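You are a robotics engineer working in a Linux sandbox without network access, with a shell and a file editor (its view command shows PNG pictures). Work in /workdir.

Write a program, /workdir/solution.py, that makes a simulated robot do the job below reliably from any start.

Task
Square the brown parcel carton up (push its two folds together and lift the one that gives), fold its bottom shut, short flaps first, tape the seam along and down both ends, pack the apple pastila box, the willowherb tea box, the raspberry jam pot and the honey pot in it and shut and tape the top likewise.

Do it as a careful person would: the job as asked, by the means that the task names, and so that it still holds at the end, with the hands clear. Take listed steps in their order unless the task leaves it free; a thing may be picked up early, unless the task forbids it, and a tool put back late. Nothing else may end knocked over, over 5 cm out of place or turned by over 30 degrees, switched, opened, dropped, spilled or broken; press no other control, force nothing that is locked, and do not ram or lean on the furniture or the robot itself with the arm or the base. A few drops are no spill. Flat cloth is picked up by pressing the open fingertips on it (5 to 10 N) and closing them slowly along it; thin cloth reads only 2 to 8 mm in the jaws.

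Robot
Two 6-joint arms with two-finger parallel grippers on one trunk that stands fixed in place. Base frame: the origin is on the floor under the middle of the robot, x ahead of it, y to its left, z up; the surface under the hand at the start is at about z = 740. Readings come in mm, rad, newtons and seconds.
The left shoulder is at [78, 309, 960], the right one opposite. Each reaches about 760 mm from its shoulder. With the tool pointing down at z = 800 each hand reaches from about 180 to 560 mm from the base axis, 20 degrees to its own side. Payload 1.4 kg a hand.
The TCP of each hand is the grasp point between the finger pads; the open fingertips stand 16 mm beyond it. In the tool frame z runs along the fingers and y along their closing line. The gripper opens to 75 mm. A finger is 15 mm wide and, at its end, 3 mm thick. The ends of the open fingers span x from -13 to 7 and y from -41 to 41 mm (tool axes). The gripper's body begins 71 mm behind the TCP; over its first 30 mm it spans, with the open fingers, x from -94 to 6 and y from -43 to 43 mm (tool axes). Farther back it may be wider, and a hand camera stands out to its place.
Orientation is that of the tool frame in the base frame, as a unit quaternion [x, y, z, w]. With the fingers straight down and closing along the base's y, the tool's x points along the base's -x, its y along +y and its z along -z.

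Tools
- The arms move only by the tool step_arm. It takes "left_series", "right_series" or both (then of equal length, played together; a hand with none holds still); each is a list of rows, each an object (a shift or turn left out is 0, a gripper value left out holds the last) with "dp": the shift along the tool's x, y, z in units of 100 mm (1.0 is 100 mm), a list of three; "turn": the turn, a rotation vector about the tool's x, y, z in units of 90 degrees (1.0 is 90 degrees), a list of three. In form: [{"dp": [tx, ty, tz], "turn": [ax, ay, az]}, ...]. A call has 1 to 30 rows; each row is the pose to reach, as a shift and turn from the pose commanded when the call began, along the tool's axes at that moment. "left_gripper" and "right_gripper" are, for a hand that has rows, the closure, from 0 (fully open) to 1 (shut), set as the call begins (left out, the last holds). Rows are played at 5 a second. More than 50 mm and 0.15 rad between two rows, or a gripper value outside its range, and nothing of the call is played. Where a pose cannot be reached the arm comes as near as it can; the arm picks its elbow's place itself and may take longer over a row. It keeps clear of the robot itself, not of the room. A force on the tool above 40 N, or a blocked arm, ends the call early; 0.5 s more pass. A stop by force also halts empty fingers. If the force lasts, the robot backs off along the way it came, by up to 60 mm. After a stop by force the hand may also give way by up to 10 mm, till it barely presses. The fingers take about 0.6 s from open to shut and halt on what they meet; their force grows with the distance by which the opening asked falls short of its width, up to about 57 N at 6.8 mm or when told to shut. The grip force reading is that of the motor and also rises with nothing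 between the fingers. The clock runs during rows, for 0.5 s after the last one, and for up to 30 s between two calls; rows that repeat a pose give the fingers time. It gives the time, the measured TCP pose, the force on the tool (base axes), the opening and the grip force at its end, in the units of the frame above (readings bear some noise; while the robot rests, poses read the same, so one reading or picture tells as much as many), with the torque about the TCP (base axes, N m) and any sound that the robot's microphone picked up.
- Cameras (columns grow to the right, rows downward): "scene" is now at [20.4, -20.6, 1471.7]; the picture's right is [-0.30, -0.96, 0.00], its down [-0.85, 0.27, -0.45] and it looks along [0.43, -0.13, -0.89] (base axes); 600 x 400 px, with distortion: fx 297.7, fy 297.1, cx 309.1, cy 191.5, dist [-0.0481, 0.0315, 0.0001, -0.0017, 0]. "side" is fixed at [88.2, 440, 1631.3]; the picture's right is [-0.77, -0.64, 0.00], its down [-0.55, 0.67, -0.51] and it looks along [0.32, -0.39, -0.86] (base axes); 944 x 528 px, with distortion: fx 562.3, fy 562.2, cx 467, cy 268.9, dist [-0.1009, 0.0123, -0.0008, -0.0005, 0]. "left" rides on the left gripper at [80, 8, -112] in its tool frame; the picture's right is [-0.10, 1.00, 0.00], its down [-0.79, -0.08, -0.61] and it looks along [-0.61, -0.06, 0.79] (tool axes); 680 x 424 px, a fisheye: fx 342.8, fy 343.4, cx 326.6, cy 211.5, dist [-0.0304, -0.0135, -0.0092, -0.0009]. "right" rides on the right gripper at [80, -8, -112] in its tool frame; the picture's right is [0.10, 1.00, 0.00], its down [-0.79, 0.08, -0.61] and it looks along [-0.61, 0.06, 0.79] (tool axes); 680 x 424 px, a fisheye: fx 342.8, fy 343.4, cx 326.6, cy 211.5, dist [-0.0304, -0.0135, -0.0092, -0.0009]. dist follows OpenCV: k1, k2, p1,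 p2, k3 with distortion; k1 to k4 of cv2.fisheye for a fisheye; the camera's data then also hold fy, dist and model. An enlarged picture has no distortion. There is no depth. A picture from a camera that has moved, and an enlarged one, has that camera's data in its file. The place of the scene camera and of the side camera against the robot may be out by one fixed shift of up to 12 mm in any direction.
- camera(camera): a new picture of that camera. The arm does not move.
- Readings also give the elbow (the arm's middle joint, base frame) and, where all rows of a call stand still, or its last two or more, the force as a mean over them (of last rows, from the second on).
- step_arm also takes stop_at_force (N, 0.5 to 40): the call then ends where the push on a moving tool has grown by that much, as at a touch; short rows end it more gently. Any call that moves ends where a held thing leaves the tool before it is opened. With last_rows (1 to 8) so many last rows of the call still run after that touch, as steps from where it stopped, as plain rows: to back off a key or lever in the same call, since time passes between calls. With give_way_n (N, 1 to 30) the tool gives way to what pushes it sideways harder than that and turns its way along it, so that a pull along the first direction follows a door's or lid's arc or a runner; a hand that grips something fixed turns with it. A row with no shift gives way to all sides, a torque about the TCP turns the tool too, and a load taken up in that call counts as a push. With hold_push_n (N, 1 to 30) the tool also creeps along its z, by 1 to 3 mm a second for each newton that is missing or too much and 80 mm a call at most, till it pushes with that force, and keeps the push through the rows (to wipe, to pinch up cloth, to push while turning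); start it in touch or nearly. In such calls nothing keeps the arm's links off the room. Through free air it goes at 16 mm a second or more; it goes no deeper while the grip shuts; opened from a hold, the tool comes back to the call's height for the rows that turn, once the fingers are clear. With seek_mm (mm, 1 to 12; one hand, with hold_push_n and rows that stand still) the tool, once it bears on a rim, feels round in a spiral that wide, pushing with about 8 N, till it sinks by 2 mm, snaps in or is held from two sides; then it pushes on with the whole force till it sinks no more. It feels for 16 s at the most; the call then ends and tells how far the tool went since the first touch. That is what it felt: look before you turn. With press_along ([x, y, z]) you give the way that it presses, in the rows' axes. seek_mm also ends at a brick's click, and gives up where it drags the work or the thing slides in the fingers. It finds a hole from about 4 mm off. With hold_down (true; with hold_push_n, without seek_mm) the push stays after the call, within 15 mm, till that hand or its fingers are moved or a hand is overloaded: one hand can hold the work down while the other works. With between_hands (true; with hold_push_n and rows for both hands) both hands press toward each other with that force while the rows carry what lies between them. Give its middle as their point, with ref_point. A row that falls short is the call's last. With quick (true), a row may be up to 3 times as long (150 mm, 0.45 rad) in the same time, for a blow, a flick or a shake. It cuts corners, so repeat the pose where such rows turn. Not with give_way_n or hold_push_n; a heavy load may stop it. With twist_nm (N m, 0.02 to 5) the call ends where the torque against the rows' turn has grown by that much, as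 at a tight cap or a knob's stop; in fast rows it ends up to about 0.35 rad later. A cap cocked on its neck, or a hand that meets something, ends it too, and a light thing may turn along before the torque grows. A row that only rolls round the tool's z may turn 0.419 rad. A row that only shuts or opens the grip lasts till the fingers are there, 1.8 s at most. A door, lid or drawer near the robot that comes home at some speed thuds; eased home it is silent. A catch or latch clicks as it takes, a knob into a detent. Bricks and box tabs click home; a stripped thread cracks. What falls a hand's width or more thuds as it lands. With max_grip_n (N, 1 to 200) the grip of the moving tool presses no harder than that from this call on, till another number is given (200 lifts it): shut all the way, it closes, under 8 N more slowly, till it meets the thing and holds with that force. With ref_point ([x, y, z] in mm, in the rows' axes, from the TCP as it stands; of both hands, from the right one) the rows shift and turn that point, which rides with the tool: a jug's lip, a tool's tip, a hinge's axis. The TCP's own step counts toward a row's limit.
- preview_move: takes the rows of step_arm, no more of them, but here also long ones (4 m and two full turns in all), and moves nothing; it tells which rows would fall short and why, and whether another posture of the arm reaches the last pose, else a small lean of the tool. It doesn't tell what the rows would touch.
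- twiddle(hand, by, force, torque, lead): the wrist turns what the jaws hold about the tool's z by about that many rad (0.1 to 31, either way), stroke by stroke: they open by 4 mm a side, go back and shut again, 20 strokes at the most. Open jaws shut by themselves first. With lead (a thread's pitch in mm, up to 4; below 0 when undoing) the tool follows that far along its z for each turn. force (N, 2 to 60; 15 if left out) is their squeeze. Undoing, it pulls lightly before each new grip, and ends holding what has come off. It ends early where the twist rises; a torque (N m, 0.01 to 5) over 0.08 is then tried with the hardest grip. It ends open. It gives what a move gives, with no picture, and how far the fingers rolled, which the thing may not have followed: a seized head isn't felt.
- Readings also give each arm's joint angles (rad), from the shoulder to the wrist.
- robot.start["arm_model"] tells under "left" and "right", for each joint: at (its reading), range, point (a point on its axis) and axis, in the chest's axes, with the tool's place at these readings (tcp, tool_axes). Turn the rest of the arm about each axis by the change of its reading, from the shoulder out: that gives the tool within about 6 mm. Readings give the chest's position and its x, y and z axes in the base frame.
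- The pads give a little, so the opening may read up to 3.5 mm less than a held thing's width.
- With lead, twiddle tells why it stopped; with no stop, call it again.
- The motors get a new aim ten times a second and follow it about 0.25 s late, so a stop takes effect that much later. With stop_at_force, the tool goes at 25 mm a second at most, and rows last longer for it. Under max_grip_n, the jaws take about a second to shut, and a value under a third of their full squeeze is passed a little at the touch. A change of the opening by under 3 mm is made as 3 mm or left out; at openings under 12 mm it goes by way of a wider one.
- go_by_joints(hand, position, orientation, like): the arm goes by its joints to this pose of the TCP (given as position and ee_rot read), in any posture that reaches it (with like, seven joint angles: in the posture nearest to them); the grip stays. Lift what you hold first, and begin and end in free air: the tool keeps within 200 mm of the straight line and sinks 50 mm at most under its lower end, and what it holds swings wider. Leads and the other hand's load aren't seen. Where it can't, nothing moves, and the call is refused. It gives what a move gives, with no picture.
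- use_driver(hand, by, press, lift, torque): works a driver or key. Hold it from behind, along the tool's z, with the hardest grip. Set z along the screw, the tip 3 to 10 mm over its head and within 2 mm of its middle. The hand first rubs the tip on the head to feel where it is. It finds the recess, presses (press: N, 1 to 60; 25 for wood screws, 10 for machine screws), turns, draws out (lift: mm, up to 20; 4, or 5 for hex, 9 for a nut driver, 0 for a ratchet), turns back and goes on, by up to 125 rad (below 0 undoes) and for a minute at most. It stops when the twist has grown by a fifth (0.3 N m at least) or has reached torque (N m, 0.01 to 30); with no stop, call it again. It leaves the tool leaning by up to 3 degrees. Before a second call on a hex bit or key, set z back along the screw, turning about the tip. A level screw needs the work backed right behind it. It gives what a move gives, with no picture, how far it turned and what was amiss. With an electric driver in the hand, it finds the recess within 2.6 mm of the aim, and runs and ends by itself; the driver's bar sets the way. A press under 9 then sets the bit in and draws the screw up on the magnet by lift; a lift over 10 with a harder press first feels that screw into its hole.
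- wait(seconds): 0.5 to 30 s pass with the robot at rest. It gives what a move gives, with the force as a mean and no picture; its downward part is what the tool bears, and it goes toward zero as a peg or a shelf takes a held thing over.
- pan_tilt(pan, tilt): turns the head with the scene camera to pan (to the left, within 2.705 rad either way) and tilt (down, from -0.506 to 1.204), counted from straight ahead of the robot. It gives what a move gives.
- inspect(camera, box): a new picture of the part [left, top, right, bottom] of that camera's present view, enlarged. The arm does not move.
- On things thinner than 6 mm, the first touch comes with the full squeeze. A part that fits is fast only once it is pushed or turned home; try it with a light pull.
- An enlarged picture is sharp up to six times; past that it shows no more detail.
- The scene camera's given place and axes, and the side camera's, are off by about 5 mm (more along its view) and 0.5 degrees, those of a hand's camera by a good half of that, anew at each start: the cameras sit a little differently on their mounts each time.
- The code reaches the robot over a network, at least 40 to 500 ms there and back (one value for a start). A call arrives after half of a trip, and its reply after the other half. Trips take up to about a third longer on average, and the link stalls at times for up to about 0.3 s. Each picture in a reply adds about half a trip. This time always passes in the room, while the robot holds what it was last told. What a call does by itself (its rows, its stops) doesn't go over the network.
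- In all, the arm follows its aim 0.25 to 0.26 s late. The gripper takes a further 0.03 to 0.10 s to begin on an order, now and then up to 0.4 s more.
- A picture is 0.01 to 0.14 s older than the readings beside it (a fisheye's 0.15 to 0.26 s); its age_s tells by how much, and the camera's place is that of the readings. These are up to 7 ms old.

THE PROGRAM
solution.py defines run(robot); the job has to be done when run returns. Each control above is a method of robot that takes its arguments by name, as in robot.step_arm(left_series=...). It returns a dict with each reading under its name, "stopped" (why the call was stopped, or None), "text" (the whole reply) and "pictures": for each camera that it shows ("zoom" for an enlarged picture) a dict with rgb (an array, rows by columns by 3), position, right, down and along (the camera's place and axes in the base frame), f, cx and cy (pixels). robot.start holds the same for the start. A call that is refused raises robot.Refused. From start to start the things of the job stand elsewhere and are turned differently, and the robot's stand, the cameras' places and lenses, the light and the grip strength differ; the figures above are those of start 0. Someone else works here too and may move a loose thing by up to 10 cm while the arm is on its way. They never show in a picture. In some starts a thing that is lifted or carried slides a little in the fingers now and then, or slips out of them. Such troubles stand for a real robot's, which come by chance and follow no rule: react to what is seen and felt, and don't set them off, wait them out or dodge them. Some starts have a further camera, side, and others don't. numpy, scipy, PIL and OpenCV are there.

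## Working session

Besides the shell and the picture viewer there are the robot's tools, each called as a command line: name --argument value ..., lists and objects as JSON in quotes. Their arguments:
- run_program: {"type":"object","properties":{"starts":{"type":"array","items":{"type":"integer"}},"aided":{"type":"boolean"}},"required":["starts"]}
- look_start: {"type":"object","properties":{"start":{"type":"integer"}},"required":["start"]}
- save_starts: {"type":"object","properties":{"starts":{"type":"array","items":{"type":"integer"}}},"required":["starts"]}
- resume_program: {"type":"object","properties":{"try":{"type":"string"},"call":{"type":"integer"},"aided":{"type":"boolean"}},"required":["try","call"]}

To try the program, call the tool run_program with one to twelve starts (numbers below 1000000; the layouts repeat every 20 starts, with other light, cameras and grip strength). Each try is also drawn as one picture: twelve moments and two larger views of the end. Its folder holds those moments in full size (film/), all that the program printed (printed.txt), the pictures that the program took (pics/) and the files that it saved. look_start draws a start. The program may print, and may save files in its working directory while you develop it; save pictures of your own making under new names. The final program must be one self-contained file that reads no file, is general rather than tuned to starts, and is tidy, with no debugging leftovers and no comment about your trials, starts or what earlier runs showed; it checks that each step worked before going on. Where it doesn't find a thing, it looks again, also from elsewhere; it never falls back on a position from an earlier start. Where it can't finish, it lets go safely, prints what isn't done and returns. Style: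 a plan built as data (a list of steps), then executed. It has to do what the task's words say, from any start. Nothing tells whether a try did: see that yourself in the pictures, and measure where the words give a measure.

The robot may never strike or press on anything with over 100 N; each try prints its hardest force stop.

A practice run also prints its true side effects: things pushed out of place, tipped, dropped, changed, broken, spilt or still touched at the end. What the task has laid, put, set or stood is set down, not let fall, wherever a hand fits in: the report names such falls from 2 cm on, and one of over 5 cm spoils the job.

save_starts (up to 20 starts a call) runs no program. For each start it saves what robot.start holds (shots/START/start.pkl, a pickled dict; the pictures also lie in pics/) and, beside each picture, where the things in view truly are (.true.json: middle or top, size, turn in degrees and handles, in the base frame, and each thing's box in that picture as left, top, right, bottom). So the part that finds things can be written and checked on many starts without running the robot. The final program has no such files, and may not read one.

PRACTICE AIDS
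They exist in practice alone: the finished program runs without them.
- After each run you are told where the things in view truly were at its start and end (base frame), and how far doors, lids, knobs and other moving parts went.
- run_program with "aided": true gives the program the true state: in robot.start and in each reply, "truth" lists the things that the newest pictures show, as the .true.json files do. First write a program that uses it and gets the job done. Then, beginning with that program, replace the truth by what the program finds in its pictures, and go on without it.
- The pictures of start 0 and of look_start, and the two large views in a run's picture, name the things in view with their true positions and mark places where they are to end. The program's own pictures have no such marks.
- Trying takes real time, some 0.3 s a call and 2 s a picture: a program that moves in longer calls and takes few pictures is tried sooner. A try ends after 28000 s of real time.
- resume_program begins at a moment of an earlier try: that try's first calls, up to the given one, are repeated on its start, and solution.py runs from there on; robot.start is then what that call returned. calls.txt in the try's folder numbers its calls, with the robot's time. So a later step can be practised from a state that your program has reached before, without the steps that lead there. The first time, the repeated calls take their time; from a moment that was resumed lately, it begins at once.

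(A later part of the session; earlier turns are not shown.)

View /workdir/view/a.png

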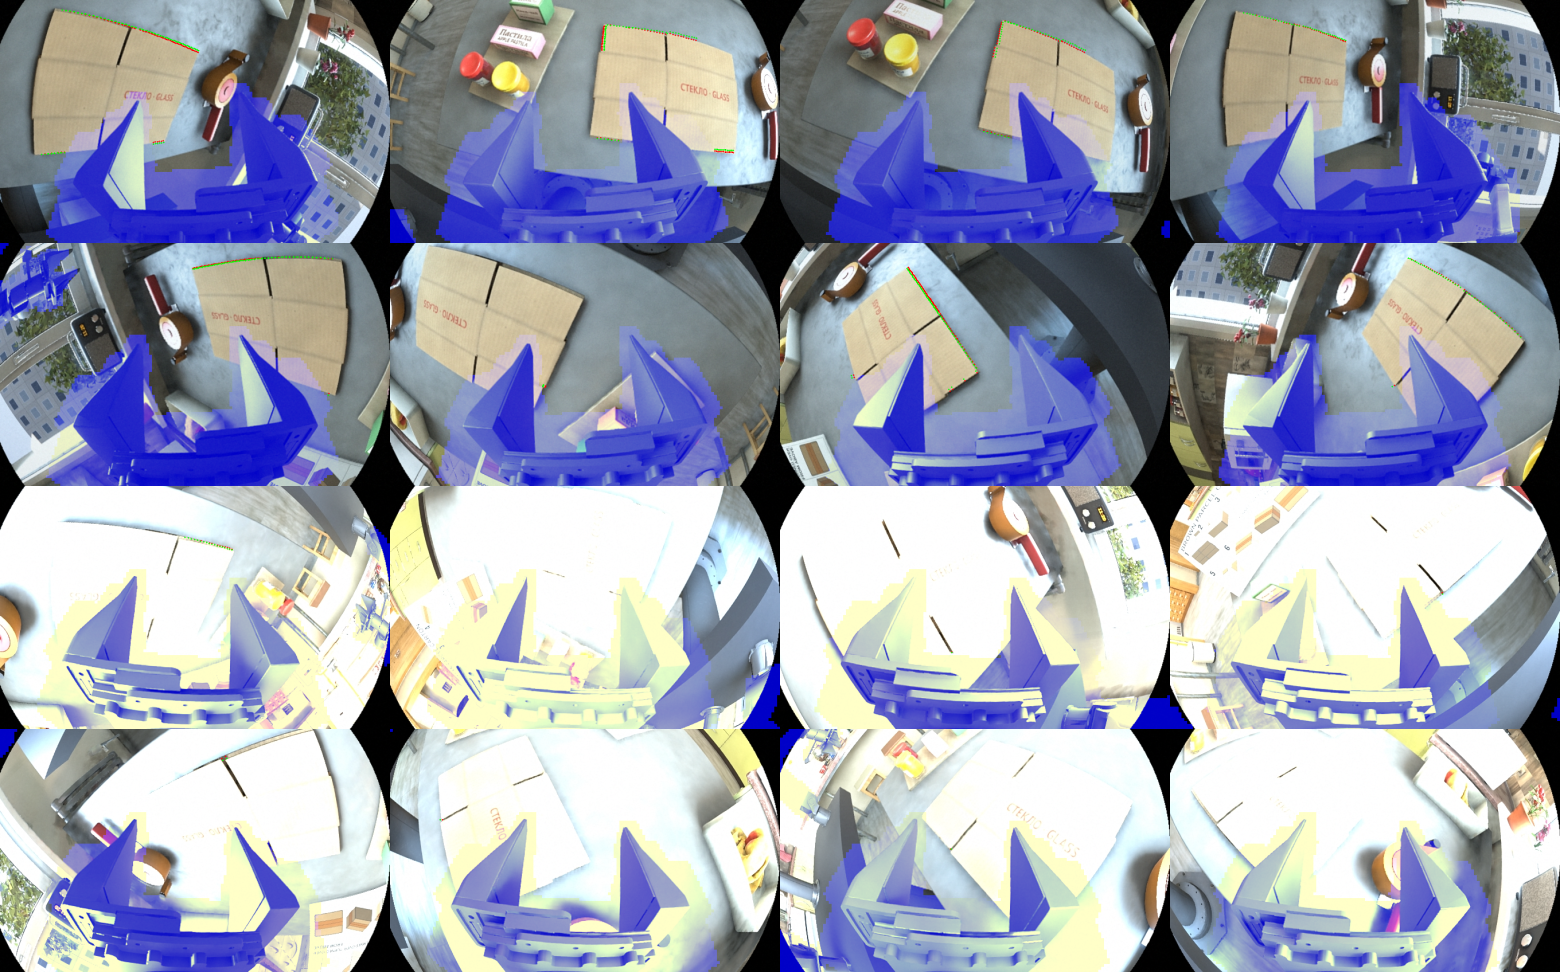

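```bash
cd /workdir && ls && wc -l src/*.py && cat mk.sh sum.sh
```

```text
__pycache__
dev
l.sh
last.sh
m.sh
mk.sh
pic.sh
pics
runs
shots
solution.py
src
src_071
src_077
start0
sum.sh
view
  371 src/a_arms.py
  176 src/b_things.py
  283 src/c_see.py
  804 src/d_job.py
   99 src/z_dev.py
 1733 total
#!/bin/bash
# mk.sh eyes(truth|see) stop [run step] ; extra patch file in $EXTRA
cd /workdir; cat src/a_arms.py src/b_things.py src/c_$1.py src/d_job.py src/z_dev.py $EXTRA > solution.py
if [ -n "$3" ]; then echo "RESUME=('$3',$4)" >> solution.py; grep -h -m1 "=== $4 " runs/$3*/log.txt; ls -d runs/$3*; else echo "RESUME=None" >> solution.py; fi
echo "STOP=${2:-99}" >> solution.py; python3 -m py_compile solution.py
#!/bin/bash
# sum.sh RUN [n]: outcome of each start, with n lines before each trouble
cd /workdir; for d in $(ls -d runs/$1* | sort -V); do echo "## $d $(grep -E 'ALL DONE|GAVE UP|CRASH' $d/log.txt)"; grep -E -B${2:-0} "TROUBLE" $d/log.txt | grep -v '^--' | cut -c1-200; done
```

```bash
cd /workdir && cat src/c_see.py
```

```text
# ---------------------------------------------------------------- seeing

def colour_map(rgb, colour):
    """How much each pixel looks like a thing of that colour, from 0 to 1."""
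    rgb = cv2.GaussianBlur(rgb.astype(np.float32), (0, 0), 0.8)
    pixels = rgb[::5, ::5].reshape(-1, 3)
    tint = (pixels[:, 0] - pixels[:, 2]) / (pixels[:, 0] + pixels[:, 2] + 30)
    grey = np.median(np.vstack([pixels[(tint > -0.11) & (tint < 0.04) & (pixels[:, 1] > 75)], [[130] * 3] * 300]), 0)
    r, g, b = np.moveaxis(rgb * grey.mean() / grey, 2, 0)

    def ramp(value, low, high):
        return np.clip((value - low) / (high - low), 0, 1)

    def above(one, other, low, high):
        return ramp((one - other) / (one + other + 30), low, high)

    glare = min(1.75 * grey.mean(), 240)
    white = ramp(rgb.min(2), 0.8 * glare, glare)
    if colour == "brown":
        likeness = above(r, b, 0.04, 0.17)
    elif colour == "orange":
        likeness = np.maximum(above(r, b, 0.05, 0.22), white * above(r, b, -0.02, 0.01))
    elif colour == "red":
        likeness = above(r, g, 0.1, 0.3) * above(r, b, 0.1, 0.28)
    elif colour == "yellow":
        likeness = above(np.minimum(r, g), b, 0.15, 0.35)
    elif colour == "green":
        likeness = np.maximum(above(g, np.maximum(r, b), 0, 0.07), white / 2)
    else:
        likeness = np.maximum(above((r + b) / 2, g, 0.01, 0.05) * above(r, b, 0.3, 0.22), white / 2)
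    return cv2.morphologyEx(likeness.astype(np.float32), cv2.MORPH_CLOSE, np.ones((5, 5)))


class View:
    """A picture and the pose of its camera. A coarse grid of rays tells what is hidden in it."""
    CELL = 5

    def __init__(self, picture, correction=small_motion(np.zeros(6))):
        self.rgb = picture["rgb"]
        self.focus = vec(picture["f"], picture.get("fy", picture["f"]))
        self.centre = vec(picture["cx"], picture["cy"])
        self.fisheye = [*picture["dist"][::-1], 1] if picture.get("model") == "fisheye" else None
        axes = Rotation.from_matrix(np.c_[picture["right"], picture["down"], picture["along"]])
        self.pose = correction @ Goal(vec(*picture["position"]), axes.as_matrix())
        self.cells = np.s_[self.CELL // 2::self.CELL, self.CELL // 2::self.CELL]
        self.grid = np.dstack(np.indices(self.rgb.shape[:2])[::-1])[self.cells]
        self.hidden = np.zeros(self.grid.shape[:2], bool)

    def project(self, points, pose=None):
        pose = pose or self.pose
        local = (np.atleast_2d(points) - pose.p) @ pose.R
        scale = 1 / local[:, 2]
        if self.fisheye:
            radius = np.hypot(local[:, 0], local[:, 1]) + 1e-9
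            angle = np.arctan2(radius, local[:, 2])
            scale = angle * np.polyval(self.fisheye, np.minimum(angle, 1.3) ** 2) / radius
        return local[:, :2] * scale[:, None] * self.focus + self.centre

    def rays(self, pixels):
        plane = (np.reshape(pixels, (-1, 2)) - self.centre) / self.focus
        radius = np.hypot(*plane.T) + 1e-9
        angle = np.arctan(radius)
        if self.fisheye:
            angles = np.linspace(0, 1.4, 60)
            angle = np.interp(radius, angles * np.polyval(self.fisheye, angles ** 2), angles)
        return np.c_[plane * (np.sin(angle) / radius)[:, None], np.cos(angle)] @ self.pose.R.T

    def depth(self, shape):
        return first_hit(self.pose.p, self.rays(self.grid), shape).reshape(self.hidden.shape)

    def hide(self, shape, before=np.inf):
        self.hidden |= self.depth(shape) < before

    def colour(self, colour):
        """The colour's map, with no number where the picture is hidden."""
        hidden = cv2.resize(self.hidden.astype(np.uint8), self.rgb.shape[1::-1], interpolation=cv2.INTER_NEAREST)
        return np.where(hidden, np.nan, colour_map(self.rgb, colour))


def sample(image, pixels):
    return ndimage.map_coordinates(image, [pixels[..., 1], pixels[..., 0]], order=1, cval=np.nan)


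class Outline:
    """Points on a shape's outline, each matched to the edge of its colour within so many pixels."""

    def __init__(self, view, pose, colour, shape, reach):
        box, axis = np.nonzero(np.linalg.norm(shape[:, 1:], axis=2) > CARD + 1)
        counts = (np.linalg.norm(shape[box, 1 + axis], axis=1) / 7).astype(int) + 1
        along = np.concatenate([(np.arange(n) + 0.5) / n - 0.5 for n in counts])
        box, axis = (np.tile(np.repeat(index, counts), 4) for index in (box, axis))
        spot = np.vstack([np.c_[along, np.tile(corner, (len(along), 1))]
                          for corner in ((-0.5, -0.5), (-0.5, 0.5), (0.5, -0.5), (0.5, 0.5))])
        self.box, self.spot = box, np.take_along_axis(spot, (np.arange(3) - axis[:, None]) % 3, 1)
        points, edges = self.points(shape), shape[box, 1 + axis]
        aside = np.cross(points - pose.p, edges)
        aside *= 0.3 / np.linalg.norm(aside, axis=1, keepdims=True)
        free = [np.isinf(first_hit(pose.p, points + sign * aside - pose.p, shape)) for sign in (1, -1)]
        pixels = view.project(points, pose)
        normals = (view.project(points + edges / 1000, pose) - pixels)[:, ::-1] * (-1, 1)
        normals *= np.where(free[0], 1, -1)[:, None] / np.linalg.norm(normals, axis=1, keepdims=True)
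        rim = free[0] != free[1]
        seen = np.flatnonzero(rim & np.isfinite(sample(colour, pixels + 5 * normals)
                                                + sample(colour, pixels - 5 * normals)))
        steps = np.arange(-reach - 3, reach + 3.1, 1 / 3)
        profiles = sample(colour, pixels[seen, None] + normals[seen, None] * steps[:, None])
        drops = np.nan_to_num(-ndimage.gaussian_filter1d(profiles, 3.6, order=1, truncate=2.5))[:, 9:-9]
        drops *= 1 - 0.4 * (steps[9:-9] / reach) ** 2
        sharp = drops.max(1) > 0.022
        kept = seen[sharp]
        self.box, self.spot, self.normals = box[kept], self.spot[kept], normals[kept]
        self.targets = pixels[kept] + self.normals * steps[9:-9][drops.argmax(1)[sharp], None]
        self.view, self.count, self.seen = view, rim.sum(), len(seen)

    def points(self, shape):
        return shape[self.box, 0] + np.einsum("ni,nij->nj", self.spot, shape[self.box, 1:])

    def misses(self, shape, pose):
        return ((self.view.project(self.points(shape), pose) - self.targets) * self.normals).sum(1)


def fit(views, colour, scene, spread, reaches=(24, 16, 10, 6, 4, 4)):
    """Vary scene(values), a shape and the views' poses, till its outlines lie on the colour's edges.
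    Gives the values and, for each view, the shares of the outline that are in sight and that fit."""
    maps, values = [view.colour(colour) for view in views], np.zeros(len(spread))
    for reach in reaches:
        shape, poses = scene(values * spread)
        outlines = [Outline(*sight, shape, reach) for sight in zip(views, poses, maps)]

        def misses(at):
            shape, poses = scene(at * spread)
            return [outline.misses(shape, pose) for outline, pose in zip(outlines, poses)]

        miss, step = np.concatenate(misses(values)), 0 * values
        slopes = np.array([np.concatenate(misses(values + e / 100)) - miss for e in np.eye(len(values))]) * 100
        for scale in reach * vec(1 / 2, 1 / 3, 1 / 4, 1 / 5, 1 / 5):
            weighted = slopes / (scale ** 2 + (miss + step @ slopes) ** 2) / 2
            step = -np.linalg.solve(weighted @ slopes.T + np.eye(len(values)), weighted @ miss + values)
        values = values + step
    in_sight = [outline.seen / max(outline.count, 1) for outline in outlines]
    fitting = [(np.abs(miss) < 2.5).sum() / max(outline.seen, 1) for outline, miss in zip(outlines, misses(values))]
    return values * spread, np.array(in_sight), np.array(fitting)


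def search(view, thing):
    """The thing moved to where it covers most of its colour and has least of it round about."""
    colour = np.nan_to_num(cv2.blur(view.colour(thing.colour), (view.CELL,) * 2)[view.cells], nan=0.2)
    for turns in (thing.turns, [t for t in thing.turns if abs(t) < 25]):
        trials = []
        for yaw in turns:
            trial = replace(thing, place=thing.place.moved(0, 0, yaw))
            inside = np.isfinite(view.depth(trial.shape))
            pattern = 2.5 * inside - 1.5 * ndimage.binary_dilation(inside, iterations=3)
            scores = signal.correlate(colour - 0.2, pattern, method="fft")
            cell = np.unravel_index(scores.argmax(), scores.shape) - vec(*inside.shape) + 1
            middle = trial.shape[:, 0].mean(0)
            ray = view.rays(view.project(middle) + cell[::-1] * view.CELL)[0]
            shift = view.pose.p + ray * (middle[2] - view.pose.p[2]) / min(ray[2], -0.1) - middle
            trials.append((scores.max(), replace(trial, place=trial.place.moved(*shift[:2]))))
        thing = max(trials, key=lambda trial: trial[0])[1]
    return thing


def match(view, thing, doubt):
    """The share of its outline that fits where the thing fits best, and the thing there. The
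    camera may be farther off or nearer by the doubt."""
    def scene(by):
        return guess.varied(by[1:]).shape, [view.pose.shifted(view.pose.R[:, 2] * by[0])]

    best = (0.0, None)
    for searching, least_in_sight in ((False, 0.15), (True, 0.25)):
        guess = search(view, thing) if searching else thing
        by, (in_sight,), (fitting,) = fit([view], thing.colour, scene, np.r_[doubt, guess.spread])
        found = guess.varied(by[1:])
        filling = view.colour(thing.colour)[view.cells][np.isfinite(view.depth(found.shape))]
        if in_sight > least_in_sight and (filling > 0.7).sum() > 0.03 * len(filling) and fitting > best[0] + 0.06:
            best = (fitting, found)
        if best[0] > 0.8:
            break
    return best


def shows_tape(view, carton, spots):
    """Whether the carton is more orange at each (y, z) of its middle plane than beside it."""
    red, _, blue = np.moveaxis(cv2.blur(view.rgb.astype(np.float32), (5, 5)), 2, 0)
    near, middle, far = (sample((red - blue) / (red + blue + 10), view.project([carton.at(x, *spot) for spot in spots]))
                         for x in (-42, 0, 42))
    print('tape', I(100 * near), I(100 * middle), I(100 * far))  # DEV
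    return all(middle > np.fmin(near, far) + 0.08)


class Eyes:
    """Finds things by their outlines. The head is turned once and then stays as it is."""
    SCENE_SPREAD = vec(10, 10, 10, 0.5, 0.5, 0.5)
    MOUNT_SPREAD = vec(2.5, 2.5, 2.5, 0.25, 0.25, 0.25)
    SKEW_SPREAD = vec(0.4, 0.5, 0.5, 2.2, 1.5, 1.8, 2.5, 2.5, 3, 0.3, 1, 0.1)

    def __init__(self, robot, arms):
        self.robot, self.arms = robot, arms
        self.mount = {camera: small_motion(np.zeros(6)) for camera in HANDS + ("scene",)}
        self.in_hand = dict.fromkeys(HANDS)           # shapes in the tool's frame
        self.overview, self.doubt = None, 15.0

    def face_the_table(self):
        self.robot.pan_tilt(pan=-0.42, tilt=0.92)
        self.overview = View(self.robot.camera(camera="scene")["pictures"]["scene"])

    def close_up(self, point, radius):
        """An enlarged picture from the head of what lies within the radius of a point."""
        half = radius * self.overview.focus / ((point - self.overview.pose.p) @ self.overview.pose.R[:, 2])
        half = np.minimum(half, len(self.overview.rgb) / 2 - 1)
        middle = np.clip(self.overview.project(point)[0], half, self.overview.rgb.shape[1::-1] - half)
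        reply = self.robot.inspect(camera="scene", box=[int(v) for v in (*(middle - half), *(middle + half))])
        return self.without_arms(View(reply["pictures"]["zoom"], self.mount["scene"]))

    def from_hand(self, hand):
        correction = self.arms.pose(hand) @ self.mount[hand] @ self.arms.read_pose(hand).inverse
        return self.without_arms(View(self.robot.camera(camera=hand)["pictures"][hand], correction))

    def without_arms(self, view):
        for hand in HANDS:
            pose = self.arms.pose(hand)
            view.hide(arm_shape(hand, pose, self.arms.opening(hand)))
            if self.in_hand[hand] is not None:
                view.hide(placed(self.in_hand[hand], pose.p, pose.R))
        return view

    def find(self, thing, margin=60, view=None, others=(), or_else=()):
        """The thing as it is seen within the margin of where it is thought to be, or None.
        Other states that it may be in are taken if they fit better."""
        shape = thing.shape
        middle = shape[:, 0].mean(0)
        size = (np.linalg.norm(shape[:, 0] - middle, axis=1) + np.linalg.norm(shape[:, 1], axis=1) / 3).max()
        view = view or self.close_up(middle, size + margin)
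        for other in others:
            view.hide(other.shape, np.linalg.norm(middle - view.pose.p))
        matches = [match(view, state, self.doubt) for state in (thing, *or_else)]
        fitting, found = matches[np.argmax([fitting - 0.015 * (k > 0) for k, (fitting, _) in enumerate(matches)])]
        return found if fitting > thing.least_fit else None

    def find_held(self, hand, thing, seats, spread):
        """The pose of a held thing in the tool's frame, or None. It is near one of the seats, as
        near as the spread says for x, y, z and a swing about the jaws' line."""
        self.in_hand[hand] = None
        view, tool, trials = self.from_hand(hand), self.arms.pose(hand), []

        def slid(by):
            return small_motion(np.r_[by[:3], 0, by[3], 0]) @ seat

        def scene(by):
            return placed(thing.own_shape, slid(by).p, slid(by).R), [tool.inverse @ view.pose]

        for seat in seats:
            by, (in_sight,), (fitting,) = fit([view], thing.colour, scene, spread, (40, 30, 20, 12, 8, 6))
            trials.append((fitting * (in_sight > 0.08) - 0.03 * len(trials), slid(by)))
        fitting, found = max(trials, key=lambda trial: trial[0])
        return found if fitting > 0.45 else None

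    def calibrate(self, carton, overhead, shots):
        """Learn the errors of arms and cameras from pictures of the flat carton: one from the
        head, and some as (hand, its pose as read, view)."""
        spreads = [vec(30, 30, 5), self.SCENE_SPREAD] + [self.MOUNT_SPREAD] * 2 + [self.SKEW_SPREAD] * 2

        def errors(values):
            place, scene, *rest = np.split(values, np.cumsum([len(spread) for spread in spreads])[:-1])
            mount = {hand: small_motion(part) for hand, part in zip(HANDS, rest[:2])}
            return (replace(carton, place=carton.place.moved(*place)),
                    dict(mount, scene=small_motion(scene, overhead.pose.p)),
                    {hand: Skew(hand, part) for hand, part in zip(HANDS, rest[2:])})

        def scene(values):
            flat, mount, skew = errors(values)
            return flat.shape, [mount["scene"] @ overhead.pose] + [
                skew[hand].true(read) @ mount[hand] @ read.inverse @ view.pose for hand, read, view in shots]

        values, _, fitting = fit([overhead] + [view for _, _, view in shots], carton.colour, scene,
                                 np.concatenate(spreads), (45, 35, 24, 16, 10, 6, 4, 3, 3))
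        check(min(fitting[0], *fitting[1:].reshape(len(HANDS), -1).mean(1)) > 0.7,
              "the pictures of the flat carton do not agree")
        (flat, self.mount, self.arms.skew), self.doubt = errors(values), 0.0
        return flat
```

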